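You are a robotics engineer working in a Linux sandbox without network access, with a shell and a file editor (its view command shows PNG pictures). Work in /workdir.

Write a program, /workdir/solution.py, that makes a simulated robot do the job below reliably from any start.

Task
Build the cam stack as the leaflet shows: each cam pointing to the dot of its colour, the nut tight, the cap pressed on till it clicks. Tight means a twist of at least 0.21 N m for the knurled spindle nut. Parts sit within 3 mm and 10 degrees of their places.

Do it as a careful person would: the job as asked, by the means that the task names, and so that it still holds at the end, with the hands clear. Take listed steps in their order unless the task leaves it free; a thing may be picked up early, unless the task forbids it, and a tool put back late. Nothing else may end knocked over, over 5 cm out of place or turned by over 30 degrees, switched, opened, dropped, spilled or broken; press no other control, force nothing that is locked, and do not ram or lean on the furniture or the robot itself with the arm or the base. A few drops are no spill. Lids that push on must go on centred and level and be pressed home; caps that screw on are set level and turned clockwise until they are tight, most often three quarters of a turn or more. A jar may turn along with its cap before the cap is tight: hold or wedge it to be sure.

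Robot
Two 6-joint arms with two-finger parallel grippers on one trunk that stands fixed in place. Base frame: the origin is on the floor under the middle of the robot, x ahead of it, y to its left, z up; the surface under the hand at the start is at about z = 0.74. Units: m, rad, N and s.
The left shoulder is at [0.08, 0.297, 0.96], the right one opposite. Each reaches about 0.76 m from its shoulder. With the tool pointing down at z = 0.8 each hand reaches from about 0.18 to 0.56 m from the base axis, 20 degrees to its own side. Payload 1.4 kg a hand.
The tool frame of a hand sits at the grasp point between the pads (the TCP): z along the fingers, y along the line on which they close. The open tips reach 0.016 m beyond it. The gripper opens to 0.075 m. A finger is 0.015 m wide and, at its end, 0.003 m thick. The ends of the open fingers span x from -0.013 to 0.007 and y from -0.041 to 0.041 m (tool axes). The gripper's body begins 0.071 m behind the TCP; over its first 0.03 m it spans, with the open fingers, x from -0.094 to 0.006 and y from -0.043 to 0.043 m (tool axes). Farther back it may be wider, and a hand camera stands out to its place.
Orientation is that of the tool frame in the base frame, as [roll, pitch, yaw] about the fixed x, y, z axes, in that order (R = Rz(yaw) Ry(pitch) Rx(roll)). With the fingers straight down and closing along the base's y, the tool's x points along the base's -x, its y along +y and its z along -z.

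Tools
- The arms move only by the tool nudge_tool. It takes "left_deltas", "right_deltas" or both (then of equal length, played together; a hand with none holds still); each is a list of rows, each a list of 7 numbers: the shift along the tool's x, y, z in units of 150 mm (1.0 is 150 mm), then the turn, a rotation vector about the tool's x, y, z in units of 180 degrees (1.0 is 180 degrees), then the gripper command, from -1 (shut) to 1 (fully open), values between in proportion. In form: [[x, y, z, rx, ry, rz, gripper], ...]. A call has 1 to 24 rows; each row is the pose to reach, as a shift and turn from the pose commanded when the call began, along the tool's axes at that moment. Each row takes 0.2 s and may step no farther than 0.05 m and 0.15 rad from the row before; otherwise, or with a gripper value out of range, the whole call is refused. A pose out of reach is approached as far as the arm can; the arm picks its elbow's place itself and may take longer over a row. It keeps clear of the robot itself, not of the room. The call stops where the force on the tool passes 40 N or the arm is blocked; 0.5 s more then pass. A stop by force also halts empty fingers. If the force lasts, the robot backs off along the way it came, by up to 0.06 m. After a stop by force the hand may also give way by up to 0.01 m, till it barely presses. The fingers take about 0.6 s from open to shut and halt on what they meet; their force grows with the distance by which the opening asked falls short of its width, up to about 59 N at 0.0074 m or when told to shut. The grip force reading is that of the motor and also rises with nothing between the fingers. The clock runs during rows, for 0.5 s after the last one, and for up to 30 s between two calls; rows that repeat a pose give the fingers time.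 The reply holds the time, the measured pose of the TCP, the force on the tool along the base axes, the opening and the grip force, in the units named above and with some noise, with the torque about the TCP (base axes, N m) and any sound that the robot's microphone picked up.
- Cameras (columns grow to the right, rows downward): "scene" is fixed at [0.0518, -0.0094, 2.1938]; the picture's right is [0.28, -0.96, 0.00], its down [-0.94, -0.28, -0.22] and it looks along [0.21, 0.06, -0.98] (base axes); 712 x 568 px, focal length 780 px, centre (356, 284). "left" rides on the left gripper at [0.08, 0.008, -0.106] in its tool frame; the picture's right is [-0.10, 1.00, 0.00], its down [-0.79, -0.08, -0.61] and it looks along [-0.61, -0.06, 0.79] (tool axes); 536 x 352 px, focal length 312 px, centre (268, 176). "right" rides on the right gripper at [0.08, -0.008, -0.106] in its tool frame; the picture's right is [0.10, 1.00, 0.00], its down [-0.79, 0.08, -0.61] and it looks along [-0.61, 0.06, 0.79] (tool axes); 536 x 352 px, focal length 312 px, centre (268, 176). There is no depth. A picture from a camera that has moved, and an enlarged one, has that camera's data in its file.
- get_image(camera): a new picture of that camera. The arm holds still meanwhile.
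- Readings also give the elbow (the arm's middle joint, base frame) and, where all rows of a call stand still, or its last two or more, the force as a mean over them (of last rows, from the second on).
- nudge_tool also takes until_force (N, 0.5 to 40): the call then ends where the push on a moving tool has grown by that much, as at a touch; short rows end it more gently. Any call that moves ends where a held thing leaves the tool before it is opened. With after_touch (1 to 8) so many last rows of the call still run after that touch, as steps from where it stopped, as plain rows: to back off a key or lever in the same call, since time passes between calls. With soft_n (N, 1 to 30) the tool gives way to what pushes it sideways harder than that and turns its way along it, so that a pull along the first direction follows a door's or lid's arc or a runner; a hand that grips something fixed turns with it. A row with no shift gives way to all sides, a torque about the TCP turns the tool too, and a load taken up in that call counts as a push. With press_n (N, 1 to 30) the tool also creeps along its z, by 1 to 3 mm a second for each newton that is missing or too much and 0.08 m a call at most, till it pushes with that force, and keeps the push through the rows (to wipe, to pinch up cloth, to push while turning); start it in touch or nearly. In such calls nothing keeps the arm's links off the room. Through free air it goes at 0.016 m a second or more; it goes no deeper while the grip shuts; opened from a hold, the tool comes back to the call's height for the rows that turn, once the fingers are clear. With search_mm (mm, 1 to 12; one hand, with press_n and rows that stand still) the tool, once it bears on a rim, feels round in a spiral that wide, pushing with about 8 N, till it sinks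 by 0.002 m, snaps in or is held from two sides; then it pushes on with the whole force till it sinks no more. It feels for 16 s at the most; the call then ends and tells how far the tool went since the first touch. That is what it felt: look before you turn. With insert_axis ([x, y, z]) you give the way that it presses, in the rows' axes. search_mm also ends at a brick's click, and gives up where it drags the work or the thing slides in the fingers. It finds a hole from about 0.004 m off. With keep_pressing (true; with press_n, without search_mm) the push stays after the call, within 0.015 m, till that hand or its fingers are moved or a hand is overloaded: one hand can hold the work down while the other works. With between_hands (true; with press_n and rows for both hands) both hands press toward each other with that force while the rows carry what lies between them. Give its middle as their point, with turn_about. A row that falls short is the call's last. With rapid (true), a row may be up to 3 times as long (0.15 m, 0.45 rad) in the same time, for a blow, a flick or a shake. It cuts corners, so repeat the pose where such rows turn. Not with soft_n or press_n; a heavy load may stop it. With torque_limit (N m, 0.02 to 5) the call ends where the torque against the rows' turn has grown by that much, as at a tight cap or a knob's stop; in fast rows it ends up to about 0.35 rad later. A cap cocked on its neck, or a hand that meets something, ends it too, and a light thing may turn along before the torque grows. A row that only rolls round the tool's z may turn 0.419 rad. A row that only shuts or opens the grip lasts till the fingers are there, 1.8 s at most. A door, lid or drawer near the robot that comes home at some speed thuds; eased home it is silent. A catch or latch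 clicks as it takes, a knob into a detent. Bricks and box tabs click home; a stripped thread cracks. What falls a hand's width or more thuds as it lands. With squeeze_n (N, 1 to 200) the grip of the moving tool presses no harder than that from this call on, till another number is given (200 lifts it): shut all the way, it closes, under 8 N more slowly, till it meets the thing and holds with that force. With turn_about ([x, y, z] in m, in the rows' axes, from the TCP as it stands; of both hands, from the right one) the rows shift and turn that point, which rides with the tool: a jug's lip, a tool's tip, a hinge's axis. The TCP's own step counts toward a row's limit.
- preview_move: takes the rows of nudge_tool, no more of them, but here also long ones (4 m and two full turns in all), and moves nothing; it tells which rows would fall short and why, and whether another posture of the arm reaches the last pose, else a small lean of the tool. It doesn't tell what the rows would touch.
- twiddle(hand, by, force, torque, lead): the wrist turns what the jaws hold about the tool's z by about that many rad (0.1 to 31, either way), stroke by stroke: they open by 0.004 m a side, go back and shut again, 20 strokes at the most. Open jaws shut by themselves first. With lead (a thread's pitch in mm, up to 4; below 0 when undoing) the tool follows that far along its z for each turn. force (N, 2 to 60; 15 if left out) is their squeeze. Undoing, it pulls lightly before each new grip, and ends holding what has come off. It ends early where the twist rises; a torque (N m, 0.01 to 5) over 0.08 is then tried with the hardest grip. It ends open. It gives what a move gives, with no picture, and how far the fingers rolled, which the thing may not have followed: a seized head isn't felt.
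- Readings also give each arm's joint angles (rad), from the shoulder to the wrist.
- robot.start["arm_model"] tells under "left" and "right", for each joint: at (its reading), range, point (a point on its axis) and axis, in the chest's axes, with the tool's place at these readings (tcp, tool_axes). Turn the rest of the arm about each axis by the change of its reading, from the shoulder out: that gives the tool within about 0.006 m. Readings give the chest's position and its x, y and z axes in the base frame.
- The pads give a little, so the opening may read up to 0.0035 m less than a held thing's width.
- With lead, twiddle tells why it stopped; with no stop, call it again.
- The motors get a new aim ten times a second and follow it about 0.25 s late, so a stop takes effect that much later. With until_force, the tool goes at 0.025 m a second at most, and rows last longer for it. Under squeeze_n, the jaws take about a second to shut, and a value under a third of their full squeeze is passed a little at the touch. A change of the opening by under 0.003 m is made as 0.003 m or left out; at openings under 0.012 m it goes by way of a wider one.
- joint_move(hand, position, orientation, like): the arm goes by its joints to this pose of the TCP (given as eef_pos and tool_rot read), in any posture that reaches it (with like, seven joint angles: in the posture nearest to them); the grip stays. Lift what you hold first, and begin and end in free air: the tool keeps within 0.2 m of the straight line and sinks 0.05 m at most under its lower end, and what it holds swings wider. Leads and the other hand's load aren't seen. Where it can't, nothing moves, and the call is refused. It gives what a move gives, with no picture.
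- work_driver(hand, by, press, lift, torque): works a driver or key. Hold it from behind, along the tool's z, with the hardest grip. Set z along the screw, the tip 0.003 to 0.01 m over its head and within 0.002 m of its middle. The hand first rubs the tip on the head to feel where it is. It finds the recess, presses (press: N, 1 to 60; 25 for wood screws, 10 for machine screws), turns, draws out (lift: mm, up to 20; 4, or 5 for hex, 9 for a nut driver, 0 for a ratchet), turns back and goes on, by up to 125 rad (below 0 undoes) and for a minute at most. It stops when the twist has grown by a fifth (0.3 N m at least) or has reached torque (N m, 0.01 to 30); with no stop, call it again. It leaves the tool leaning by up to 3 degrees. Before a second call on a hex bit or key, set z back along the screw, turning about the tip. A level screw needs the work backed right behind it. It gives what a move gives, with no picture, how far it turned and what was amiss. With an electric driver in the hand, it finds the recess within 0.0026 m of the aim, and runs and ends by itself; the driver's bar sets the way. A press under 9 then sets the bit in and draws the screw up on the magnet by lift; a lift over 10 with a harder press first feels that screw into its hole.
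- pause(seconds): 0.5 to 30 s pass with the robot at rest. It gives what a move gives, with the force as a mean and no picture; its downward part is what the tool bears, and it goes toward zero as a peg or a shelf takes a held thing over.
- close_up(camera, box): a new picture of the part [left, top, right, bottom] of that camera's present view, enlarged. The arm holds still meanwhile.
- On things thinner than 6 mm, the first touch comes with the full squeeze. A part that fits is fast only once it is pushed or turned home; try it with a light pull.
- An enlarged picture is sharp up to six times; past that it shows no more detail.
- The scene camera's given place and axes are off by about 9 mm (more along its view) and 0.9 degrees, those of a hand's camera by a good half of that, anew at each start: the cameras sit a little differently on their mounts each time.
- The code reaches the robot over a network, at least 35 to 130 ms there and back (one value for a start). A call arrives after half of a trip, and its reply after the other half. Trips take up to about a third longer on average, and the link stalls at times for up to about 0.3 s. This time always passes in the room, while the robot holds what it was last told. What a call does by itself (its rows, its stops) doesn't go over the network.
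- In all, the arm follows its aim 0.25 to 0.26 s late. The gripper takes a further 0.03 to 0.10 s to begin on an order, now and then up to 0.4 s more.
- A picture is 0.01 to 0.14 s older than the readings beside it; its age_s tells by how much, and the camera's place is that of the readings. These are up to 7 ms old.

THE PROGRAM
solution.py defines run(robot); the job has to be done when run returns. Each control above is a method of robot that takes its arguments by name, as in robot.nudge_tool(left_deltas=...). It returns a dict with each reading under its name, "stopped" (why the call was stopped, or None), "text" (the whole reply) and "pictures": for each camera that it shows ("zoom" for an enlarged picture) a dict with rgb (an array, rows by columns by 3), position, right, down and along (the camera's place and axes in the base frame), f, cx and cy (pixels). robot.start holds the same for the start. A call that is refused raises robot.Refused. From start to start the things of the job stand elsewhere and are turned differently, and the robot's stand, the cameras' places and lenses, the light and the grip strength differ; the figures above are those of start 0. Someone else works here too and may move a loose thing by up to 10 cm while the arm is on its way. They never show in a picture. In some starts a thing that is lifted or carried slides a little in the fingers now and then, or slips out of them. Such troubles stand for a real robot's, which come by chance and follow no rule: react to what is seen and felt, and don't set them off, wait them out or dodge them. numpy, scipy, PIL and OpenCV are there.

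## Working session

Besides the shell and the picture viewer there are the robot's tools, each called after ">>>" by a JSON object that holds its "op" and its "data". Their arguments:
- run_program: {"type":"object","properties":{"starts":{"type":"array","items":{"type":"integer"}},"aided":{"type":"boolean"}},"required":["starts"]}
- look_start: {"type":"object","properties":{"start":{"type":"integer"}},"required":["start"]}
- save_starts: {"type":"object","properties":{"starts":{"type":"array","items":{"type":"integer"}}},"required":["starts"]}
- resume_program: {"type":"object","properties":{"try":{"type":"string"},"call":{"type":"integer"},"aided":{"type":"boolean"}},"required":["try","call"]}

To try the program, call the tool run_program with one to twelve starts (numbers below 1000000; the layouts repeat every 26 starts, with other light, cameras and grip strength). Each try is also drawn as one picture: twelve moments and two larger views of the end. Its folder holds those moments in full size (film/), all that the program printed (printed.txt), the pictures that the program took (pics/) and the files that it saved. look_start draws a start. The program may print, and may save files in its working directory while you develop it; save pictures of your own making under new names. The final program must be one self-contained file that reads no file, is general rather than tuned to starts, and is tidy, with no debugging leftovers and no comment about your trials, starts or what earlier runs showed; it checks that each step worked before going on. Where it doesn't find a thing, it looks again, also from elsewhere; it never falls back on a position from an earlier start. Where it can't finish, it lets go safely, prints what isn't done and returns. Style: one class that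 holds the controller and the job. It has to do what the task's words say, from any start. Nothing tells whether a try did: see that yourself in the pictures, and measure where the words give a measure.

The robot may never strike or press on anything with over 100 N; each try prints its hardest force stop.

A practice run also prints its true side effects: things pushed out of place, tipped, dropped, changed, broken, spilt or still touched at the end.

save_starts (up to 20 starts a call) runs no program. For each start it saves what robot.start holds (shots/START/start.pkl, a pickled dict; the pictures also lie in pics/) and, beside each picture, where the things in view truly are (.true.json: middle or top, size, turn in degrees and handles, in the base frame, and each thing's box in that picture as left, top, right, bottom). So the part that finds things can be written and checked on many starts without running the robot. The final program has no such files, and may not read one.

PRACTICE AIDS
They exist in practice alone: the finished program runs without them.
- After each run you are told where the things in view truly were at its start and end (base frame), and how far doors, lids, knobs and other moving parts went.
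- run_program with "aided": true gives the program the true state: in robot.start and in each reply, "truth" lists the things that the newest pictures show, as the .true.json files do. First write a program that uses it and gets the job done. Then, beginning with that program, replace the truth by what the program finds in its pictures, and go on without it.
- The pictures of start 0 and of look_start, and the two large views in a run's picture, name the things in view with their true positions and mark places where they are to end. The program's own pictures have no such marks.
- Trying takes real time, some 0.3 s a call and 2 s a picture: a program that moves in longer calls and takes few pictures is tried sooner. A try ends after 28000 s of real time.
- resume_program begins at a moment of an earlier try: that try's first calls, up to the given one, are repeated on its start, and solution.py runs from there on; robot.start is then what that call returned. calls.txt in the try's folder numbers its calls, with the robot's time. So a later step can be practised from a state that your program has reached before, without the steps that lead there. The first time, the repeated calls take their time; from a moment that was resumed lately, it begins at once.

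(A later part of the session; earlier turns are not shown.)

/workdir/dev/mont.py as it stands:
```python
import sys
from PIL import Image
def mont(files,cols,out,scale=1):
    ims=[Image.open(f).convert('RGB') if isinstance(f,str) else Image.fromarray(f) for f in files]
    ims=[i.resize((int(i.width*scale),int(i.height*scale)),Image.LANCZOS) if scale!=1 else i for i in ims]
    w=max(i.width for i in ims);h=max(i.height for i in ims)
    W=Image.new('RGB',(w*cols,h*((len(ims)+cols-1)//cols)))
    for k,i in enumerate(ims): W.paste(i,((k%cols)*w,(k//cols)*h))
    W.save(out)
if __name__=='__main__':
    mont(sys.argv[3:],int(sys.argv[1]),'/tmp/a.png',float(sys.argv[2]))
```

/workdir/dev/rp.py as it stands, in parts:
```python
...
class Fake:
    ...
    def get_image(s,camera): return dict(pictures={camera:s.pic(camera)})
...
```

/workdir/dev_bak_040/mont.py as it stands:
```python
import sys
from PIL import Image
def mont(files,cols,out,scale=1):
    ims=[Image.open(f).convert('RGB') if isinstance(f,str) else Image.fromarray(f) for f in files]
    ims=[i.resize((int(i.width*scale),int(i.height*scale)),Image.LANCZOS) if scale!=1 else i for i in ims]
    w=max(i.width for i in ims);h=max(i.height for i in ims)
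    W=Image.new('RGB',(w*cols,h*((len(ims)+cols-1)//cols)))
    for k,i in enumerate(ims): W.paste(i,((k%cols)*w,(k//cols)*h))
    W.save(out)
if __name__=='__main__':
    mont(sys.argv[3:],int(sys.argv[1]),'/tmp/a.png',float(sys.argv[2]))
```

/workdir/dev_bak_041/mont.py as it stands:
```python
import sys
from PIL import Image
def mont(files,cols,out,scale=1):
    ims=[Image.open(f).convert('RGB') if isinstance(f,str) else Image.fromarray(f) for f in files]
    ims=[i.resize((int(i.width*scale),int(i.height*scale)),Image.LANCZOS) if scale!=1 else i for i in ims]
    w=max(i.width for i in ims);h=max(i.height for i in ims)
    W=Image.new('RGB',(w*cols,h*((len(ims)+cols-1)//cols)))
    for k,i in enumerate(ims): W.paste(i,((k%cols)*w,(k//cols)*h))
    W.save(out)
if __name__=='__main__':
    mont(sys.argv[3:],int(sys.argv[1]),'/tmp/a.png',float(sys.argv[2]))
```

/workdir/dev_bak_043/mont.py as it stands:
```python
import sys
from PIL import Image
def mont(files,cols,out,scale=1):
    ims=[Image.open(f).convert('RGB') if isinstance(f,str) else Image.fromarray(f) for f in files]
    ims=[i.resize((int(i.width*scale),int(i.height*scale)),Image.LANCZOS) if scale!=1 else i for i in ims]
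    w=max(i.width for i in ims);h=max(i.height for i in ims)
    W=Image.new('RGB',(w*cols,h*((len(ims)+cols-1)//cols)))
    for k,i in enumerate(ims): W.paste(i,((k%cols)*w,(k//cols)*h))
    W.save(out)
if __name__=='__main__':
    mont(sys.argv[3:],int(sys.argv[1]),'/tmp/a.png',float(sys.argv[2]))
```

>>> {"op": "run_program", "data": {"starts": [176,148,152,156,157,160,165,166,167,171,179,180]}}

```text
start 176: the program ran to its end; ended at 1274 s after 686 calls; force stops 0; side effects: none; picture: runs/046_start176/film.png
truly, at the start (base frame, m): spindle stand middle [0.505, 0.071, 0.826], turned 131.0 degrees; red cam middle [0.558, 0.356, 0.762], turned 70.0 degrees; brass spacer ring middle [0.52, -0.16, 0.762], turned -116.0 degrees; white cam middle [0.386, 0.284, 0.744], turned 72.0 degrees; brass spacer ring middle [0.503, -0.268, 0.762], turned -14.0 degrees; green cam middle [0.414, 0.422, 0.762], turned 168.0 degrees; brass spacer ring middle [0.394, -0.26, 0.744], turned -92.0 degrees; yellow cam middle [0.562, 0.266, 0.762], turned 19.0 degrees; brass spacer ring middle [0.59, -0.064, 0.744], turned -75.0 degrees; blue cam middle [0.561, 0.44, 0.762], turned 44.0 degrees; brass spacer ring middle [0.435, -0.36, 0.752], turned -77.0 degrees; orange cam middle [0.457, 0.337, 0.762], turned 113.0 degrees; bronze bearing sleeve middle [0.549, -0.202, 0.765], turned -36.0 degrees; knurled spindle nut middle [0.55, -0.251, 0.765], turned -90.0 degrees; black spindle cap middle [0.541, -0.385, 0.751], turned -86.0 degrees; black parts board middle [0.51, 0.35, 0.749], turned -90.0 degrees
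truly, at the end (base frame, m): spindle stand middle [0.37, 0.021, 0.826], turned 132.0 degrees; red cam middle [0.372, 0.027, 0.768], turned 73.0 degrees; white cam middle [0.364, 0.02, 0.786], turned -168.0 degrees; green cam middle [0.375, 0.016, 0.804], turned -48.0 degrees; yellow cam middle [0.366, 0.026, 0.822], turned 131.0 degrees; blue cam middle [0.377, 0.022, 0.84], turned 9.0 degrees; orange cam middle [0.368, 0.015, 0.858], turned -113.0 degrees; bronze bearing sleeve middle [0.37, 0.021, 0.885], turned 29.0 degrees; knurled spindle nut middle [0.37, 0.021, 0.87], turned -135.0 degrees; black spindle cap middle [0.37, 0.021, 0.907], turned -10.0 degrees; black parts board middle [0.51, 0.35, 0.749], turned -90.0 degrees; black parts board middle [0.51, -0.22, 0.749], turned -90.0 degrees
The cam stack is built.
stacked 14 real 1769

start 148: the program ran to its end; ended at 1306 s after 748 calls; force stops 0; side effects: none; picture: runs/046_start148/film.png
truly, at the start (base frame, m): spindle stand middle [0.547, -0.017, 0.826], turned 84.0 degrees; red cam middle [0.603, 0.319, 0.762], turned 73.0 degrees; brass spacer ring middle [0.484, -0.141, 0.762], turned -84.0 degrees; white cam middle [0.469, 0.183, 0.762], turned 53.0 degrees; brass spacer ring middle [0.481, -0.412, 0.752], turned -153.0 degrees; green cam middle [0.454, 0.433, 0.762], turned -173.0 degrees; brass spacer ring middle [0.557, -0.316, 0.762], turned -89.0 degrees; yellow cam middle [0.612, 0.229, 0.762], turned 22.0 degrees; brass spacer ring middle [0.54, -0.156, 0.762], turned -177.0 degrees; blue cam middle [0.601, 0.403, 0.762], turned 47.0 degrees; brass spacer ring middle [0.429, -0.285, 0.744], turned -152.0 degrees; orange cam middle [0.522, 0.274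, 0.762], turned 37.0 degrees; bronze bearing sleeve middle [0.45, -0.231, 0.765], turned 144.0 degrees; knurled spindle nut middle [0.597, -0.281, 0.765], turned -81.0 degrees; black spindle cap middle [0.415, -0.369, 0.751], turned 112.0 degrees; black parts board middle [0.555, 0.31, 0.749], turned -87.0 degrees
truly, at the end (base frame, m): spindle stand middle [0.396, 0.023, 0.826], turned 76.0 degrees; white cam middle [0.391, 0.028, 0.786], turned 136.0 degrees; green cam middle [0.394, 0.017, 0.804], turned -103.0 degrees; yellow cam middle [0.398, 0.03, 0.822], turned 74.0 degrees; blue cam middle [0.4, 0.018, 0.84], turned -47.0 degrees; orange cam middle [0.389, 0.022, 0.858], turned -169.0 degrees; bronze bearing sleeve middle [0.396, 0.023, 0.885], turned -176.0 degrees; knurled spindle nut middle [0.396, 0.023, 0.87], turned -138.0 degrees; black spindle cap middle [0.396, 0.023, 0.907], turned -54.0 degrees; black parts board middle [0.555, 0.31, 0.749], turned -87.0 degrees; black parts board middle [0.553, -0.257, 0.749], turned -81.0 degrees
The cam stack is built.
stacked 14 real 1810

start 152: the program ran to its end; ended at 1305 s after 741 calls; force stops 0; side effects: none; picture: runs/046_start152/film.png
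truly, at the start (base frame, m): spindle stand middle [0.533, -0.017, 0.826], turned 73.0 degrees; red cam middle [0.542, 0.357, 0.762], turned 170.0 degrees; brass spacer ring middle [0.463, -0.125, 0.752], turned -2.0 degrees; white cam middle [0.363, 0.375, 0.744], turned 34.0 degrees; brass spacer ring middle [0.382, -0.246, 0.744], turned -46.0 degrees; green cam middle [0.369, 0.262, 0.754], turned -164.0 degrees; brass spacer ring middle [0.514, -0.408, 0.752], turned 2.0 degrees; yellow cam middle [0.531, 0.21, 0.762], turned 139.0 degrees; brass spacer ring middle [0.59, -0.193, 0.762], turned 80.0 degrees; blue cam middle [0.552, 0.419, 0.762], turned 39.0 degrees; brass spacer ring middle [0.527, -0.234, 0.762], turned -7.0 degrees; orange cam middle [0.503, 0.298, 0.762], turned 8.0 degrees; bronze bearing sleeve middle [0.565, -0.359, 0.765], turned -78.0 degrees; knurled spindle nut middle [0.55, -0.301, 0.765], turned -90.0 degrees; black spindle cap middle [0.419, -0.438, 0.755], turned -3.0 degrees; black parts board middle [0.494, 0.333, 0.749], turned -95.0 degrees
truly, at the end (base frame, m): spindle stand middle [0.359, -0.007, 0.826], turned 72.0 degrees; red cam middle [0.365, -0.006, 0.768], turned 10.0 degrees; white cam middle [0.355, -0.002, 0.786], turned 132.0 degrees; green cam middle [0.357, -0.013, 0.804], turned -108.0 degrees; yellow cam middle [0.361, -0.001, 0.822], turned 70.0 degrees; blue cam middle [0.363, -0.012, 0.84], turned -51.0 degrees; orange cam middle [0.353, -0.008, 0.858], turned -173.0 degrees; bronze bearing sleeve middle [0.359, -0.007, 0.885], turned -31.0 degrees; knurled spindle nut middle [0.359, -0.007, 0.87], turned -71.0 degrees; black spindle cap middle [0.359, -0.007, 0.907], turned 32.0 degrees; black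 parts board middle [0.494, 0.333, 0.749], turned -95.0 degrees; black parts board middle [0.51, -0.27, 0.749], turned -90.0 degrees
Setback: the fingers missed the nut.
The cam stack is built.
stacked 14 real 1772

start 156: the program ran to its end; ended at 1140 s after 640 calls; force stops 0; side effects: none; picture: runs/046_start156/film.png
truly, at the start (base frame, m): spindle stand middle [0.533, 0.128, 0.826], turned -39.0 degrees; red cam middle [0.519, 0.431, 0.762], turned -90.0 degrees; brass spacer ring middle [0.368, -0.114, 0.762], turned 31.0 degrees; white cam middle [0.343, 0.337, 0.744], turned 44.0 degrees; brass spacer ring middle [0.426, -0.152, 0.762], turned 98.0 degrees; green cam middle [0.368, 0.223, 0.744], turned 9.0 degrees; brass spacer ring middle [0.334, -0.204, 0.762], turned 134.0 degrees; yellow cam middle [0.53, 0.256, 0.755], turned -175.0 degrees; brass spacer ring middle [0.467, -0.022, 0.744], turned -74.0 degrees; blue cam middle [0.488, 0.541, 0.755], turned -110.0 degrees; brass spacer ring middle [0.333, -0.314, 0.744], turned -176.0 degrees; orange cam middle [0.323, 0.445, 0.744], turned 97.0 degrees; bronze bearing sleeve middle [0.489, -0.248, 0.765], turned 55.0 degrees; knurled spindle nut middle [0.467, -0.206, 0.765], turned -92.0 degrees; black spindle cap middle [0.39, -0.32, 0.751], turned 126.0 degrees; black parts board middle [0.428, -0.174, 0.749], turned -92.0 degrees
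truly, at the end (base frame, m): spindle stand middle [0.365, 0.043, 0.826], turned -44.0 degrees; red cam middle [0.363, 0.037, 0.768], turned -104.0 degrees; white cam middle [0.371, 0.045, 0.786], turned 15.0 degrees; green cam middle [0.36, 0.047, 0.804], turned 136.0 degrees; yellow cam middle [0.369, 0.038, 0.822], turned -44.0 degrees; blue cam middle [0.359, 0.041, 0.84], turned -166.0 degrees; orange cam middle [0.367, 0.049, 0.858], turned 71.0 degrees; bronze bearing sleeve middle [0.365, 0.043, 0.885], turned 169.0 degrees; knurled spindle nut middle [0.365, 0.043, 0.87], turned -82.0 degrees; black spindle cap middle [0.365, 0.043, 0.907], turned 93.0 degrees; black parts board middle [0.47, 0.392, 0.749], turned -85.0 degrees; black parts board middle [0.428, -0.174, 0.749], turned -92.0 degrees; duster middle [0.621, -0.434, 0.757], its own corners [[0.685, -0.504, 0.741], [0.721, -0.427, 0.749], [0.53, -0.389, 0.741], [0.559, -0.526, 0.741]], 27% lying open
The cam stack is built.
stacked 14 real 1621

start 157: the program ran to its end; ended at 1339 s after 717 calls; force stops 0; side effects: none; picture: runs/046_start157/film.png
truly, at the start (base frame, m): spindle stand middle [0.573, 0.028, 0.826], turned 111.0 degrees; red cam middle [0.549, 0.348, 0.762], turned -11.0 degrees; brass spacer ring middle [0.481, -0.15, 0.744], turned 80.0 degrees; white cam middle [0.443, 0.113, 0.744], turned 157.0 degrees; brass spacer ring middle [0.433, -0.432, 0.752], turned -8.0 degrees; green cam middle [0.37, 0.173, 0.744], turned -139.0 degrees; brass spacer ring middle [0.569, -0.277, 0.762], turned 157.0 degrees; yellow cam middle [0.543, 0.17, 0.762], turned -13.0 degrees; brass spacer ring middle [0.547, -0.152, 0.744], turned -113.0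 degrees; blue cam middle [0.404, 0.398, 0.754], turned 163.0 degrees; brass spacer ring middle [0.416, -0.307, 0.752], turned 90.0 degrees; orange cam middle [0.421, 0.321, 0.762], turned 1.0 degrees; bronze bearing sleeve middle [0.373, -0.42, 0.747], turned 160.0 degrees; knurled spindle nut middle [0.565, -0.33, 0.765], turned -93.0 degrees; black spindle cap middle [0.522, -0.499, 0.751], turned -51.0 degrees; black parts board middle [0.527, -0.297, 0.749], turned -93.0 degrees
truly, at the end (base frame, m): spindle stand middle [0.366, 0.001, 0.826], turned 93.0 degrees; red cam middle [0.371, 0.004, 0.768], turned 31.0 degrees; brass spacer ring middle [0.366, 0.001, 0.777], turned 51.0 degrees; white cam middle [0.36, 0.004, 0.786], turned 153.0 degrees; green cam middle [0.366, -0.005, 0.804], turned -86.0 degrees; yellow cam middle [0.366, 0.008, 0.822], turned 91.0 degrees; brass spacer ring middle [0.366, 0.001, 0.795], turned -144.0 degrees; blue cam middle [0.371, -0.002, 0.84], turned -31.0 degrees; orange cam middle [0.36, -0.002, 0.858], turned -153.0 degrees; bronze bearing sleeve middle [0.366, 0.001, 0.885], turned 158.0 degrees; knurled spindle nut middle [0.366, 0.001, 0.87], turned -152.0 degrees; black spindle cap middle [0.366, 0.001, 0.907], turned 22.0 degrees; black parts board middle [0.529, -0.297, 0.749], turned -93.0 degrees; black parts board middle [0.501, 0.258, 0.749], turned -91.0 degrees
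The cam stack is built.
stacked 14 real 1824

start 160: the program ran to its end; ended at 766 s after 442 calls; force stops 0; side effects: cams white on the floor; picture: runs/046_start160/film.png
truly, at the start (base frame, m): spindle stand middle [0.469, -0.002, 0.826], turned -152.0 degrees; red cam middle [0.458, 0.256, 0.762], turned 70.0 degrees; brass spacer ring middle [0.344, -0.222, 0.762], turned -86.0 degrees; white cam middle [0.333, 0.098, 0.744], turned -15.0 degrees; brass spacer ring middle [0.368, -0.472, 0.744], turned -3.0 degrees; green cam middle [0.274, 0.23, 0.744], turned 52.0 degrees; brass spacer ring middle [0.296, -0.42, 0.762], turned -149.0 degrees; yellow cam middle [0.462, 0.166, 0.762], turned 19.0 degrees; brass spacer ring middle [0.559, -0.211, 0.744], turned 135.0 degrees; blue cam middle [0.461, 0.341, 0.762], turned 44.0 degrees; brass spacer ring middle [0.454, -0.442, 0.762], turned -42.0 degrees; orange cam middle [0.287, 0.324, 0.753], turned 8.0 degrees; bronze bearing sleeve middle [0.324, -0.358, 0.765], turned 20.0 degrees; knurled spindle nut middle [0.429, -0.347, 0.765], turned -90.0 degrees; black spindle cap middle [0.424, -0.498, 0.751], turned -59.0 degrees; black parts board middle [0.389, -0.316, 0.749], turned -90.0 degrees
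truly, at the end (base frame, m): spindle stand middle [0.364, -0.018, 0.826], turned -156.0 degrees; red cam middle [0.359, -0.015, 0.768], turned 145.0 degrees; brass spacer ring middle [0.364, -0.018, 0.777], turned -49.0 degrees; brass spacer ring middle [0.368, -0.472, 0.744], turned -3.0 degrees; green cam middle [0.274, 0.23, 0.744], turned 52.0 degrees; brass spacer ring middle [0.296, -0.42, 0.762], turned -149.0 degrees; yellow cam middle [0.462, 0.166, 0.762], turned 19.0 degrees; brass spacer ring middle [0.559, -0.211, 0.744], turned 135.0 degrees; blue cam middle [0.461, 0.341, 0.762], turned 44.0 degrees; brass spacer ring middle [0.454, -0.442, 0.762], turned -42.0 degrees; orange cam middle [0.287, 0.324, 0.753], turned 8.0 degrees; bronze bearing sleeve middle [0.324, -0.358, 0.765], turned 20.0 degrees; knurled spindle nut middle [0.429, -0.347, 0.765], turned -90.0 degrees; black spindle cap middle [0.424, -0.498, 0.751], turned -59.0 degrees; black parts board middle [0.41, 0.25, 0.749], turned -90.0 degrees; black parts board middle [0.389, -0.316, 0.749], turned -90.0 degrees
Setback: the white is not to be seen.
Setback: the white is not to be seen.
Setback: the white is not to be seen.
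Setback: the white is not to be seen.
Setback: the white is not to be seen.
stacked 2 real 975

start 165: the program ran to its end; ended at 1118 s after 614 calls; force stops 0; side effects: none; picture: runs/046_start165/film.png
truly, at the start (base frame, m): spindle stand middle [0.431, -0.058, 0.826], turned -92.0 degrees; red cam middle [0.46, 0.212, 0.762], turned -52.0 degrees; brass spacer ring middle [0.385, -0.258, 0.762], turned -170.0 degrees; white cam middle [0.283, 0.05, 0.744], turned -79.0 degrees; brass spacer ring middle [0.321, -0.359, 0.762], turned -50.0 degrees; green cam middle [0.27, 0.299, 0.744], turned 166.0 degrees; brass spacer ring middle [0.241, -0.345, 0.752], turned 107.0 degrees; yellow cam middle [0.462, 0.116, 0.762], turned 19.0 degrees; brass spacer ring middle [0.557, -0.267, 0.744], turned -100.0 degrees; blue cam middle [0.461, 0.32, 0.762], turned 140.0 degrees; brass spacer ring middle [0.293, -0.511, 0.744], turned -1.0 degrees; orange cam middle [0.346, 0.171, 0.762], turned 143.0 degrees; bronze bearing sleeve middle [0.275, -0.416, 0.765], turned 114.0 degrees; knurled spindle nut middle [0.396, -0.355, 0.765], turned -85.0 degrees; black spindle cap middle [0.362, -0.433, 0.769], turned 14.0 degrees; black parts board middle [0.354, -0.328, 0.749], turned -85.0 degrees
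truly, at the end (base frame, m): spindle stand middle [0.358, -0.012, 0.826], turned -91.0 degrees; red cam middle [0.352, -0.016, 0.768], turned -151.0 degrees; brass spacer ring middle [0.358, -0.012, 0.777], turned -89.0 degrees; white cam middle [0.364, -0.016, 0.786], turned -31.0 degrees; brass spacer ring middle [0.357, -0.012, 0.813], turned -68.0 degrees; green cam middle [0.358, -0.006, 0.804], turned 87.0 degrees; brass spacer ring middle [0.358, -0.013, 0.831], turned -56.0 degrees; yellow cam middle [0.358, -0.019, 0.822], turned -91.0 degrees; brass spacer ring middle [0.357, -0.013, 0.795], turned -45.0 degrees; blue cam middle [0.352, -0.009, 0.84], turned 146.0 degrees; brass spacer ring middle [0.358, -0.012, 0.849], turned -21.0 degrees; orange cam middle [0.364, -0.01, 0.858], turned 25.0 degrees; bronze bearing sleeve middle [0.358, -0.012, 0.885], turned -155.0 degrees; knurled spindle nut middle [0.358, -0.012, 0.87], turned -40.0 degrees; black spindle cap middle [0.358, -0.012, 0.907], turned 83.0 degrees; black parts board middle [0.354, -0.328, 0.749], turned -85.0 degrees
The cam stack is built.
stacked 14 real 1673

start 166: the program ran to its end; ended at 1194 s after 640 calls; force stops 0; side effects: none; picture: runs/046_start166/film.png
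truly, at the start (base frame, m): spindle stand middle [0.548, -0.084, 0.826], turned -68.0 degrees; red cam middle [0.558, 0.256, 0.762], turned 70.0 degrees; brass spacer ring middle [0.508, -0.268, 0.762], turned -1.0 degrees; white cam middle [0.413, 0.112, 0.755], turned -170.0 degrees; brass spacer ring middle [0.495, -0.482, 0.752], turned -171.0 degrees; green cam middle [0.485, 0.202, 0.762], turned -149.0 degrees; brass spacer ring middle [0.493, -0.406, 0.762], turned 84.0 degrees; yellow cam middle [0.562, 0.166, 0.762], turned 19.0 degrees; brass spacer ring middle [0.581, -0.267, 0.762], turned 170.0 degrees; blue cam middle [0.561, 0.34, 0.762], turned 44.0 degrees; brass spacer ring middle [0.423, -0.336, 0.762], turned -3.0 degrees; orange cam middle [0.387, 0.276, 0.744], turned -94.0 degrees; bronze bearing sleeve middle [0.369, -0.347, 0.747], turned 9.0 degrees; knurled spindle nut middle [0.544, -0.372, 0.765], turned -93.0 degrees; black spindle cap middle [0.426, -0.425, 0.769], turned 59.0 degrees; black parts board middle [0.51, 0.25, 0.749], turned -90.0 degrees
truly, at the end (base frame, m): spindle stand middle [0.369, -0.007, 0.826], turned -68.0 degrees; red cam middle [0.365, -0.012, 0.768], turned -128.0 degrees; green cam middle [0.367, -0.001, 0.804], turned 112.0 degrees; yellow cam middle [0.371, -0.013, 0.822], turned -70.0 degrees; blue cam middle [0.362, -0.006, 0.84], turned 169.0 degrees; orange cam middle [0.373, -0.003, 0.858], turned 46.0 degrees; bronze bearing sleeve middle [0.369, -0.007, 0.885], turned 99.0 degrees; knurled spindle nut middle [0.369, -0.007, 0.87], turned -99.0 degrees; black spindle cap middle [0.369, -0.007, 0.907], turned 123.0 degrees; black parts board middle [0.505, -0.339, 0.749], turned -93.0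 degrees; black parts board middle [0.51, 0.25, 0.749], turned -90.0 degrees
The cam stack is built.
stacked 14 real 1712

start 167: the program ran to its end; ended at 1256 s after 716 calls; force stops 0; side effects: none; picture: runs/046_start167/film.png
truly, at the start (base frame, m): spindle stand middle [0.599, -0.031, 0.826], turned -20.0 degrees; red cam middle [0.619, 0.414, 0.762], turned -166.0 degrees; brass spacer ring middle [0.506, -0.185, 0.762], turned -94.0 degrees; white cam middle [0.423, 0.147, 0.744], turned 83.0 degrees; brass spacer ring middle [0.409, -0.386, 0.752], turned -100.0 degrees; green cam middle [0.572, 0.304, 0.762], turned -162.0 degrees; brass spacer ring middle [0.513, -0.421, 0.752], turned 175.0 degrees; yellow cam middle [0.645, 0.294, 0.762], turned -64.0 degrees; brass spacer ring middle [0.67, -0.166, 0.744], turned 92.0 degrees; blue cam middle [0.617, 0.482, 0.755], turned 0.0 degrees; brass spacer ring middle [0.471, -0.242, 0.762], turned 139.0 degrees; orange cam middle [0.487, 0.243, 0.744], turned -68.0 degrees; bronze bearing sleeve middle [0.449, -0.433, 0.747], turned -2.0 degrees; knurled spindle nut middle [0.572, -0.32, 0.765], turned -98.0 degrees; black spindle cap middle [0.465, -0.302, 0.769], turned 151.0 degrees; black parts board middle [0.537, -0.283, 0.749], turned -98.0 degrees
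truly, at the end (base frame, m): spindle stand middle [0.406, 0.016, 0.826], turned -25.0 degrees; red cam middle [0.407, 0.009, 0.768], turned -85.0 degrees; white cam middle [0.412, 0.019, 0.786], turned 35.0 degrees; green cam middle [0.401, 0.019, 0.804], turned 154.0 degrees; yellow cam middle [0.412, 0.013, 0.822], turned -27.0 degrees; blue cam middle [0.401, 0.012, 0.84], turned -149.0 degrees; orange cam middle [0.406, 0.022, 0.858], turned 89.0 degrees; bronze bearing sleeve middle [0.406, 0.016, 0.885], turned 125.0 degrees; knurled spindle nut middle [0.406, 0.016, 0.87], turned -93.0 degrees; black spindle cap middle [0.406, 0.016, 0.907], turned 180.0 degrees; black parts board middle [0.537, -0.283, 0.749], turned -98.0 degrees; black parts board middle [0.595, 0.331, 0.749], turned -78.0 degrees
The cam stack is built.
stacked 14 real 1783

start 171: the program ran to its end; ended at 1278 s after 698 calls; force stops 0; side effects: none; picture: runs/046_start171/film.png
truly, at the start (base frame, m): spindle stand middle [0.469, 0.067, 0.826], turned 122.0 degrees; red cam middle [0.463, 0.434, 0.762], turned 68.0 degrees; brass spacer ring middle [0.367, -0.034, 0.752], turned -179.0 degrees; white cam middle [0.382, 0.372, 0.762], turned -95.0 degrees; brass spacer ring middle [0.463, -0.149, 0.762], turned -25.0 degrees; green cam middle [0.315, 0.413, 0.762], turned -70.0 degrees; brass spacer ring middle [0.408, -0.264, 0.762], turned -68.0 degrees; yellow cam middle [0.464, 0.344, 0.762], turned 17.0 degrees; brass spacer ring middle [0.552, -0.04, 0.744], turned 81.0 degrees; blue cam middle [0.466, 0.582, 0.744], turned -131.0 degrees; brass spacer ring middle [0.361, -0.353, 0.744], turned -43.0 degrees; orange cam middle [0.292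, 0.305, 0.744], turned -48.0 degrees; bronze bearing sleeve middle [0.428, -0.33, 0.747], turned -1.0 degrees; knurled spindle nut middle [0.461, -0.2, 0.765], turned -89.0 degrees; black spindle cap middle [0.355, -0.191, 0.769], turned 87.0 degrees; black parts board middle [0.414, 0.429, 0.749], turned -92.0 degrees
truly, at the end (base frame, m): spindle stand middle [0.38, 0.054, 0.826], turned 123.0 degrees; red cam middle [0.383, 0.059, 0.768], turned 63.0 degrees; white cam middle [0.374, 0.053, 0.786], turned -178.0 degrees; green cam middle [0.384, 0.048, 0.804], turned -57.0 degrees; yellow cam middle [0.377, 0.059, 0.822], turned 122.0 degrees; blue cam middle [0.387, 0.053, 0.84], turned 0.0 degrees; orange cam middle [0.377, 0.048, 0.858], turned -122.0 degrees; bronze bearing sleeve middle [0.38, 0.054, 0.885], turned 0.0 degrees; knurled spindle nut middle [0.38, 0.054, 0.87], turned -157.0 degrees; black spindle cap middle [0.38, 0.054, 0.907], turned 81.0 degrees; black parts board middle [0.415, 0.429, 0.749], turned -92.0 degrees; duster middle [0.571, -0.434, 0.757], its own corners [[0.635, -0.504, 0.741], [0.671, -0.427, 0.749], [0.48, -0.389, 0.741], [0.509, -0.526, 0.741]], 27% lying open; black parts board middle [0.42, -0.17, 0.749], turned -89.0 degrees
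The cam stack is built.
stacked 14 real 1830

start 179: the program ran to its end; ended at 1155 s after 649 calls; force stops 0; side effects: none; picture: runs/046_start179/film.png
truly, at the start (base frame, m): spindle stand middle [0.595, 0.041, 0.826], turned 79.0 degrees; red cam middle [0.55, 0.295, 0.762], turned 32.0 degrees; brass spacer ring middle [0.463, -0.066, 0.762], turned -10.0 degrees; white cam middle [0.427, 0.096, 0.744], turned 157.0 degrees; brass spacer ring middle [0.402, -0.247, 0.762], turned -104.0 degrees; green cam middle [0.465, 0.381, 0.762], turned 49.0 degrees; brass spacer ring middle [0.438, -0.197, 0.762], turned 178.0 degrees; yellow cam middle [0.56, 0.153, 0.762], turned -134.0 degrees; brass spacer ring middle [0.694, -0.082, 0.744], turned -14.0 degrees; blue cam middle [0.388, 0.379, 0.756], turned 144.0 degrees; brass spacer ring middle [0.494, -0.379, 0.744], turned 152.0 degrees; orange cam middle [0.423, 0.252, 0.762], turned 85.0 degrees; bronze bearing sleeve middle [0.453, -0.147, 0.765], turned 135.0 degrees; knurled spindle nut middle [0.538, -0.234, 0.765], turned -100.0 degrees; black spindle cap middle [0.499, -0.322, 0.769], turned -101.0 degrees; black parts board middle [0.504, -0.197, 0.749], turned -100.0 degrees
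truly, at the end (base frame, m): spindle stand middle [0.459, 0.012, 0.826], turned 77.0 degrees; red cam middle [0.465, 0.013, 0.768], turned 16.0 degrees; brass spacer ring middle [0.458, 0.012, 0.777], turned -12.0 degrees; white cam middle [0.454, 0.016, 0.786], turned 137.0 degrees; brass spacer ring middle [0.458, 0.011, 0.813], turned -93.0 degrees; green cam middle [0.457, 0.005, 0.804], turned -101.0 degrees; brass spacer ring middle [0.459, 0.012, 0.795], turned -125.0 degrees; yellow cam middle [0.46, 0.018, 0.822], turned 76.0 degrees; brass spacer ring middle [0.458, 0.012, 0.849], turned -54.0 degrees; blue cam middle [0.463, 0.007, 0.84], turned -47.0 degrees; brass spacer ring middle [0.458, 0.012, 0.831], turned -157.0 degrees; orange cam middle [0.452, 0.01, 0.858], turned -166.0 degrees; bronze bearing sleeve middle [0.458, 0.012, 0.885], turned 164.0 degrees; knurled spindle nut middle [0.459, 0.012, 0.87], turned -90.0 degrees; black spindle cap middle [0.459, 0.012, 0.907], turned -59.0 degrees; black parts board middle [0.507, 0.26, 0.749], turned -83.0 degrees
The cam stack is built.
stacked 14 real 1623

start 180: the program ran to its end; ended at 1295 s after 704 calls; force stops 0; side effects: none; picture: runs/046_start180/film.png
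truly, at the start (base frame, m): spindle stand middle [0.481, 0.033, 0.826], turned -8.0 degrees; red cam middle [0.558, 0.306, 0.762], turned 69.0 degrees; brass spacer ring middle [0.403, -0.213, 0.744], turned -11.0 degrees; white cam middle [0.449, 0.15, 0.744], turned -11.0 degrees; brass spacer ring middle [0.388, -0.323, 0.744], turned 121.0 degrees; green cam middle [0.373, 0.213, 0.744], turned 170.0 degrees; brass spacer ring middle [0.488, -0.397, 0.752], turned -2.0 degrees; yellow cam middle [0.562, 0.216, 0.762], turned 19.0 degrees; brass spacer ring middle [0.615, -0.157, 0.762], turned 172.0 degrees; blue cam middle [0.558, 0.441, 0.756], turned 129.0 degrees; brass spacer ring middle [0.575, -0.407, 0.752], turned 13.0 degrees; orange cam middle [0.435, 0.385, 0.762], turned 6.0 degrees; bronze bearing sleeve middle [0.421, -0.376, 0.765], turned 47.0 degrees; knurled spindle nut middle [0.555, -0.293, 0.765], turned -92.0 degrees; black spindle cap middle [0.471, -0.448, 0.751], turned 35.0 degrees; black parts board middle [0.516, -0.26, 0.749], turned -92.0 degrees
truly, at the end (base frame, m): spindle stand middle [0.356, 0.006, 0.826], turned -19.0 degrees; red cam middle [0.357, 0.0, 0.768], turned -80.0 degrees; brass spacer ring middle [0.356, 0.006, 0.777], turned 29.0 degrees; white cam middle [0.361, 0.011, 0.786], turned 41.0 degrees; brass spacer ring middle [0.356, 0.006, 0.813], turned 113.0 degrees; green cam middle [0.349, 0.008, 0.804], turned 161.0 degrees; brass spacer ring middle [0.356, 0.006, 0.831], turned 18.0 degrees; yellow cam middle [0.362, 0.004, 0.822], turned -19.0 degrees; brass spacer ring middle [0.356, 0.006, 0.795], turned -163.0 degrees; blue cam middle [0.351, 0.002, 0.84], turned -141.0 degrees; brass spacer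 ring middle [0.356, 0.006, 0.849], turned -8.0 degrees; orange cam middle [0.355, 0.013, 0.858], turned 98.0 degrees; bronze bearing sleeve middle [0.356, 0.006, 0.885], turned 89.0 degrees; knurled spindle nut middle [0.356, 0.006, 0.87], turned -77.0 degrees; black spindle cap middle [0.356, 0.006, 0.907], turned 103.0 degrees; black parts board middle [0.516, -0.26, 0.749], turned -92.0 degrees
The cam stack is built.
stacked 14 real 1864
```

```bash
cd /workdir/runs; awk '$1>=108 && $1<=175' 046_start160/log.txt | cut -c1-200 | head -60; ls 046_start160/d01[1-6]* | xargs -n1 basename | tr '\n' ' '; echo; grep -B14 -A8 "missed the nut" 046_start152/log.txt | cut -c1-140
```

```text
 108   slid to 131.0 [0.3 -2.4 -2.1|-0.3 0.4 -0.5] F 2.6
 109    refit ring 0.67 [0.1 -0.0 -0.1|-0.1 -0.0 0.4]
 109    learn right stand 0.79/0.56 [-0.8 -0.0 1.5|-0.0 0.1 0.1] 
 114   lined 6 [-0.0 -0.3 -0.4|0.1 0.4 -2.7]
 115   slid to 117.0 [-0.6 1.9 0.6|0.4 -0.1 -0.1] F 2.9
 116   slid to 100.6 [1.1 0.4 -0.3|0.3 -0.2 -0.4] F 3.1
 121    learn right stand 0.79/0.98 [0.0 -1.4 0.4|-0.1 -0.0 0.1] 
 122 ON SPINDLE ring 0.79 [-0.2 -0.3 0.7|-0.0 0.3 -0.2]
 122 DONE ring t 204
 122 neg not on spindle white 0.12 [-0.1 0.1 4.5|0.0 -0.2 -0.8]
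 125   identify cam 0.78 ring 0.26 sleeve 0.23 nut 0.20 cap 0.23 [  4.2 -10.1  -1.4] tilt 1
 125    learn left table 0.79/1.00 [0.0 0.0 0.9|0.0 0.0 0.0] 
 126  NUDGE cam left cost 0.4 tilt -0 [325.2 101.4 744.5] [-13.2 -29.4   0. ]
 128    refit cam 0.78 [1.3 1.1 0.8|0.6 0.6 0.1]
 128    learn left table 0.78/0.98 [0.0 0.0 0.9|0.0 0.0 0.0] 
 129   shut 0.0 pad [326.7 102.5 770.9] F [0.1, -1.3, 2.6]
 132   eased [1.0 -0.6 5.5|-0.1 0.0 0.1]
 136   identify cam 0.14 ring 0.17 sleeve 0.08 nut 0.16 cap 0.11 [-2.6 15.8 12.6] tilt 115
 140 HUNT white
 140 SURVEY
 158    learn left stand 0.71/0.99 [-0.7 1.2 -0.1|0.2 0.2 -0.2] 
 160    learn left stand 0.75/0.99 [-1.2 -0.3 1.3|0.1 0.2 -0.2] 
 162    learn left stand 0.73/0.88 [2.0 3.5 1.1|0.4 0.2 0.1] 
d0121_stand.jpg d0122_seat.jpg d0125_ident.jpg d0128_refit.jpg d0136_ident.jpg d0158_stand.jpg d0160_stand.jpg d0162_stand.jpg 
 503  place nut right slant 20 [ 3.4  0.3 15.1]
 505    refit nut 0.83 [0.3 0.3 -0.3|0.1 -0.2 0.2]
 505    learn right stand 0.81/0.30 [-0.6 1.0 -0.9|0.1 0.0 0.3] 
 507   lined 3 [-0.3 0.6 -1.4|0.2 0.3 1.1]
 508   slid to 170.5 [0.3 0.8 1.4|0.1 -0.3 -0.1] F 2.2
 509   slid to 139.5 [1.2 -0.3 1.4|0.3 -0.2 0.1] F 5.8
 514    learn right stand 0.78/0.97 [0.1 -1.5 0.5|0.0 -0.2 -0.1] 
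 515 ON SPINDLE nut 0.65 [-0.4 0.4 9.6|-0.2 -0.4 0.2]
 518    learn left stand 0.68/0.54 [0.3 -2.0 -0.3|-0.2 -0.1 0.0] 
 521    learn left stand 0.74/0.84 [2.0 0.1 -1.3|0.1 -0.3 0.3] 
 522 ON SPINDLE nut 0.70 [-0.3 0.8 10.5|0.0 -0.1 -0.3]
 527   swivel -65 twist 0.08 push 0/1 [-1.2 -3.6 1.0|-1.1 0.1 0.5]
 531   swivel -65 twist 0.14 push 0/2 [-0.7 -2.0 -0.9|-0.6 0.1 0.6]
 537   swivel -65 twist 0.11 push 0/2 [-0.7 -1.7 -0.0|-0.6 0.1 0.3]
 543 SETBACK RuntimeError('the fingers missed the nut') take_nut < run_down < screw_nut < check_step < advance < advance
 548    learn left stand 0.73/0.84 [-2.2 -1.4 -1.0|-0.2 -0.0 -0.5] 
 550    learn left stand 0.73/0.86 [1.0 0.5 0.2|-0.2 -0.2 0.1] 
 551 ON SPINDLE nut 0.72 [0.4 -0.1 7.2|-0.4 0.4 0.0]
 553    learn left stand 0.71/0.65 [1.2 -1.2 -0.9|-0.0 0.1 0.1] 
 556    learn left stand 0.75/0.84 [1.9 0.3 -0.9|-0.0 -0.1 0.1] 
 557 ON SPINDLE nut 0.68 [-0.1 0.7 8.6|-0.1 0.1 0.3]
 562   swivel -65 twist 0.10 push 0/1 [-1.0 -2.9 1.0|-0.7 0.2 0.5]
 569   swivel -65 twist 0.06 push 0/2 [-0.7 -2.2 0.7|-0.4 -0.2 0.5]
```

```bash
cd /workdir/runs/046_start160; awk '$1>=125 && $1<=142' calls.txt | cut -c1-220; python3 - <<'EOF'
import glob,os
calls=[int(l.split()[0]) for l in open('calls.txt') if 'image' in l or 'close_up' in l]
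fs=sorted(glob.glob('pics/*.png'),key=lambda f:int(os.path.basename(f).split('_')[0]))[3:]
sel=[f for c,f in zip(calls,fs) if c in (125,128,136,138,140)]
print(sel); os.system('python3 ../../dev/mont.py 3 0.8 '+' '.join(sel))
EOF
```

```text
125 218.3 s get_image
126 227.7 s nudge_tool
127 229.3 s nudge_tool
128 229.5 s close_up
129 230.9 s nudge_tool
130 232.4 s nudge_tool
131 233.7 s nudge_tool
132 235.1 s nudge_tool
133 237.3 s nudge_tool
134 239.2 s nudge_tool
135 245.2 s nudge_tool
136 245.4 s get_image
137 251.0 s nudge_tool
138 251.1 s get_image
139 255.7 s nudge_tool
140 255.8 s get_image
141 260.1 s nudge_tool
142 260.2 s get_image
['pics/151_left.png', 'pics/155_zoom.png', 'pics/164_left.png', 'pics/166_left.png', 'pics/168_left.png']
```

View /tmp/a.png

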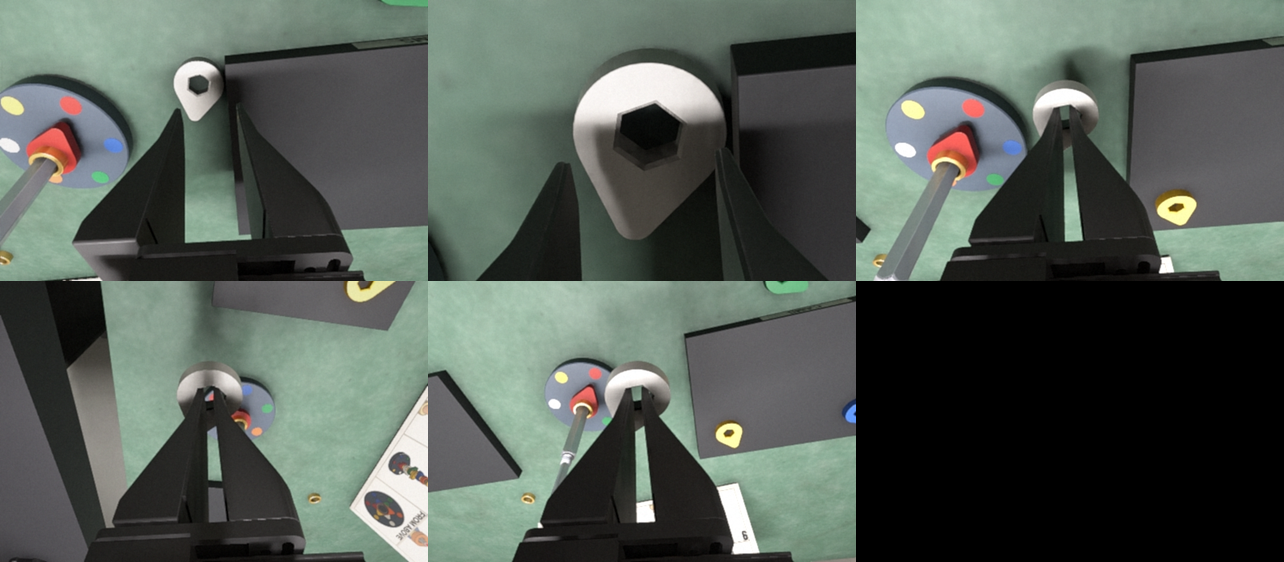

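```bash
cd /workdir/dev; cat > /workdir/solution.py <<'EOF'
def run(robot):
    def go(rows):
        r = robot.nudge_tool(left_deltas=rows)
        print(r['time'], r['left_eef_pos'], r['left_gripper_width'], r['left_grasp_force'], r['stopped'], [l for l in r['text'].split('\n') if l.startswith('heard')])
        robot.get_image(camera='left')
    print(robot.start['left_eef_pos'], robot.start['left_gripper_width'])
    go([[0, 0, -0.04 * k, 0, 0, 0, -1] for k in (1, 2, 3, 4, 4)])
    g = 2 * 0.018 / 0.075 - 1
    for _ in range(2):
        go([[0, 0, 0, 0, 0, 0, g]] * 3)
        go([[0, 0, 0, 0, 0, 0, -1]] * 3)
    go([[0, 0, -0.06 * k, 0, 0, 0, -1] for k in (1, 2, 3, 4, 4)])
EOF
```

```text
(no output)
```

>>> {"op": "resume_program", "data": {"try": "046_start160", "call": 133}}

```text
start 160: the program ran to its end; ended at 252 s after 12 calls; force stops 0; side effects: none; picture: runs/047_start160/film.png
truly, at the start (base frame, m): spindle stand middle [0.469, -0.002, 0.826], turned -152.0 degrees; red cam middle [0.458, 0.256, 0.762], turned 70.0 degrees; brass spacer ring middle [0.344, -0.222, 0.762], turned -86.0 degrees; white cam middle [0.333, 0.098, 0.744], turned -15.0 degrees; brass spacer ring middle [0.368, -0.472, 0.744], turned -3.0 degrees; green cam middle [0.274, 0.23, 0.744], turned 52.0 degrees; brass spacer ring middle [0.296, -0.42, 0.762], turned -149.0 degrees; yellow cam middle [0.462, 0.166, 0.762], turned 19.0 degrees; brass spacer ring middle [0.559, -0.211, 0.744], turned 135.0 degrees; blue cam middle [0.461, 0.341, 0.762], turned 44.0 degrees; brass spacer ring middle [0.454, -0.442, 0.762], turned -42.0 degrees; orange cam middle [0.287, 0.324, 0.753], turned 8.0 degrees; bronze bearing sleeve middle [0.324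, -0.358, 0.765], turned 20.0 degrees; knurled spindle nut middle [0.429, -0.347, 0.765], turned -90.0 degrees; black spindle cap middle [0.424, -0.498, 0.751], turned -59.0 degrees; black parts board middle [0.389, -0.316, 0.749], turned -90.0 degrees
truly, at the end (base frame, m): spindle stand middle [0.364, -0.018, 0.826], turned -156.0 degrees; red cam middle [0.359, -0.015, 0.768], turned 145.0 degrees; brass spacer ring middle [0.364, -0.018, 0.777], turned -49.0 degrees; white cam middle [0.323, 0.072, 0.744], turned -35.0 degrees; brass spacer ring middle [0.368, -0.472, 0.744], turned -3.0 degrees; green cam middle [0.274, 0.23, 0.744], turned 52.0 degrees; brass spacer ring middle [0.296, -0.42, 0.762], turned -149.0 degrees; yellow cam middle [0.462, 0.166, 0.762], turned 19.0 degrees; brass spacer ring middle [0.559, -0.211, 0.744], turned 135.0 degrees; blue cam middle [0.461, 0.341, 0.762], turned 44.0 degrees; brass spacer ring middle [0.454, -0.442, 0.762], turned -42.0 degrees; orange cam middle [0.287, 0.324, 0.753], turned 8.0 degrees; bronze bearing sleeve middle [0.324, -0.358, 0.765], turned 20.0 degrees; knurled spindle nut middle [0.429, -0.347, 0.765], turned -90.0 degrees; black spindle cap middle [0.424, -0.498, 0.751], turned -59.0 degrees; black parts board middle [0.41, 0.25, 0.749], turned -90.0 degrees
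[0.3203, 0.0748, 0.7612] 0.0
239.0 [0.3144, 0.0769, 0.7646] 0.0 39.1 None []
245.2 [0.3149, 0.0762, 0.7653] 0.0028 0.0 None []
246.6 [0.3151, 0.0757, 0.7654] 0.0 43.8 None []
248.2 [0.3192, 0.0729, 0.7726] 0.018 0.0 None []
249.8 [0.3192, 0.0727, 0.7726] 0.0 43.8 None []
251.6 [0.3141, 0.0771, 0.7985] 0.0 43.4 None []
```

```bash
cd /workdir/runs/047_start160; ls pics; python3 ../../dev/mont.py 3 0.8 $(ls pics/*left.png | tail -6)
```

```text
163_left.json
163_left.png
166_left.json
166_left.png
168_left.json
168_left.png
170_left.json
170_left.png
172_left.json
172_left.png
174_left.json
174_left.png
```

View /tmp/a.png

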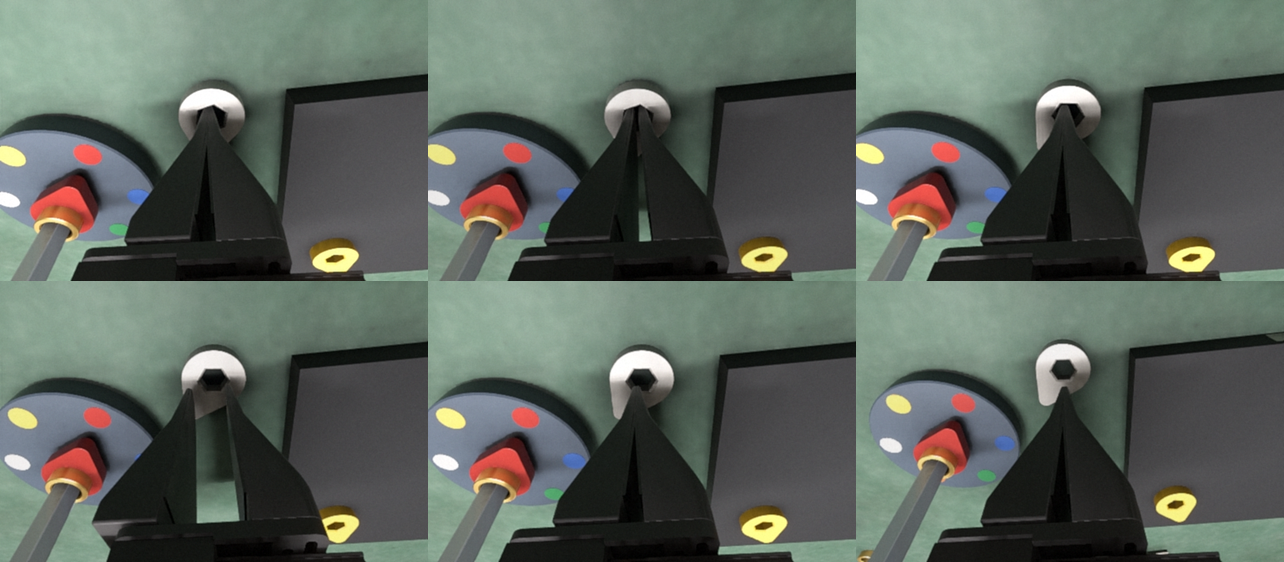

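```bash
cd /workdir; sed -i 's/-0.04 \* k/-0.075 * k/' solution.py
```

```text
(no output)
```

>>> {"op": "resume_program", "data": {"try": "046_start160", "call": 133}}

```text
start 160: the program ran to its end; ended at 252 s after 12 calls; force stops 0; side effects: none; picture: runs/048_start160/film.png
truly, at the start (base frame, m): spindle stand middle [0.469, -0.002, 0.826], turned -152.0 degrees; red cam middle [0.458, 0.256, 0.762], turned 70.0 degrees; brass spacer ring middle [0.344, -0.222, 0.762], turned -86.0 degrees; white cam middle [0.333, 0.098, 0.744], turned -15.0 degrees; brass spacer ring middle [0.368, -0.472, 0.744], turned -3.0 degrees; green cam middle [0.274, 0.23, 0.744], turned 52.0 degrees; brass spacer ring middle [0.296, -0.42, 0.762], turned -149.0 degrees; yellow cam middle [0.462, 0.166, 0.762], turned 19.0 degrees; brass spacer ring middle [0.559, -0.211, 0.744], turned 135.0 degrees; blue cam middle [0.461, 0.341, 0.762], turned 44.0 degrees; brass spacer ring middle [0.454, -0.442, 0.762], turned -42.0 degrees; orange cam middle [0.287, 0.324, 0.753], turned 8.0 degrees; bronze bearing sleeve middle [0.324, -0.358, 0.765], turned 20.0 degrees; knurled spindle nut middle [0.429, -0.347, 0.765], turned -90.0 degrees; black spindle cap middle [0.424, -0.498, 0.751], turned -59.0 degrees; black parts board middle [0.389, -0.316, 0.749], turned -90.0 degrees
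truly, at the end (base frame, m): spindle stand middle [0.364, -0.018, 0.826], turned -156.0 degrees; red cam middle [0.359, -0.015, 0.768], turned 145.0 degrees; brass spacer ring middle [0.364, -0.018, 0.777], turned -49.0 degrees; white cam middle [0.311, 0.08, 0.744], turned -57.0 degrees; brass spacer ring middle [0.368, -0.472, 0.744], turned -3.0 degrees; green cam middle [0.274, 0.23, 0.744], turned 52.0 degrees; brass spacer ring middle [0.296, -0.42, 0.762], turned -149.0 degrees; yellow cam middle [0.462, 0.166, 0.762], turned 19.0 degrees; brass spacer ring middle [0.559, -0.211, 0.744], turned 135.0 degrees; blue cam middle [0.461, 0.341, 0.762], turned 44.0 degrees; brass spacer ring middle [0.454, -0.442, 0.762], turned -42.0 degrees; orange cam middle [0.287, 0.324, 0.753], turned 8.0 degrees; bronze bearing sleeve middle [0.324, -0.358, 0.765], turned 20.0 degrees; knurled spindle nut middle [0.429, -0.347, 0.765], turned -90.0 degrees; black spindle cap middle [0.424, -0.498, 0.751], turned -59.0 degrees; black parts board middle [0.41, 0.25, 0.749], turned -90.0 degrees
[0.3203, 0.0748, 0.7612] 0.0
239.0 [0.3158, 0.0758, 0.7849] 0.0 39.1 None []
245.2 [0.316, 0.0756, 0.7856] 0.0028 0.0 None []
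246.6 [0.3161, 0.0755, 0.7857] 0.0 43.8 None []
248.2 [0.3153, 0.0756, 0.786] 0.018 0.0 None []
249.8 [0.3156, 0.0753, 0.7861] 0.0 44.1 None []
251.7 [0.3152, 0.0761, 0.8195] 0.0 43.3 None []
```

```bash
cd /workdir/runs/048_start160; python3 ../../dev/mont.py 3 0.7 $(ls pics/*left.png | tail -6)
```

```text
(no output)
```

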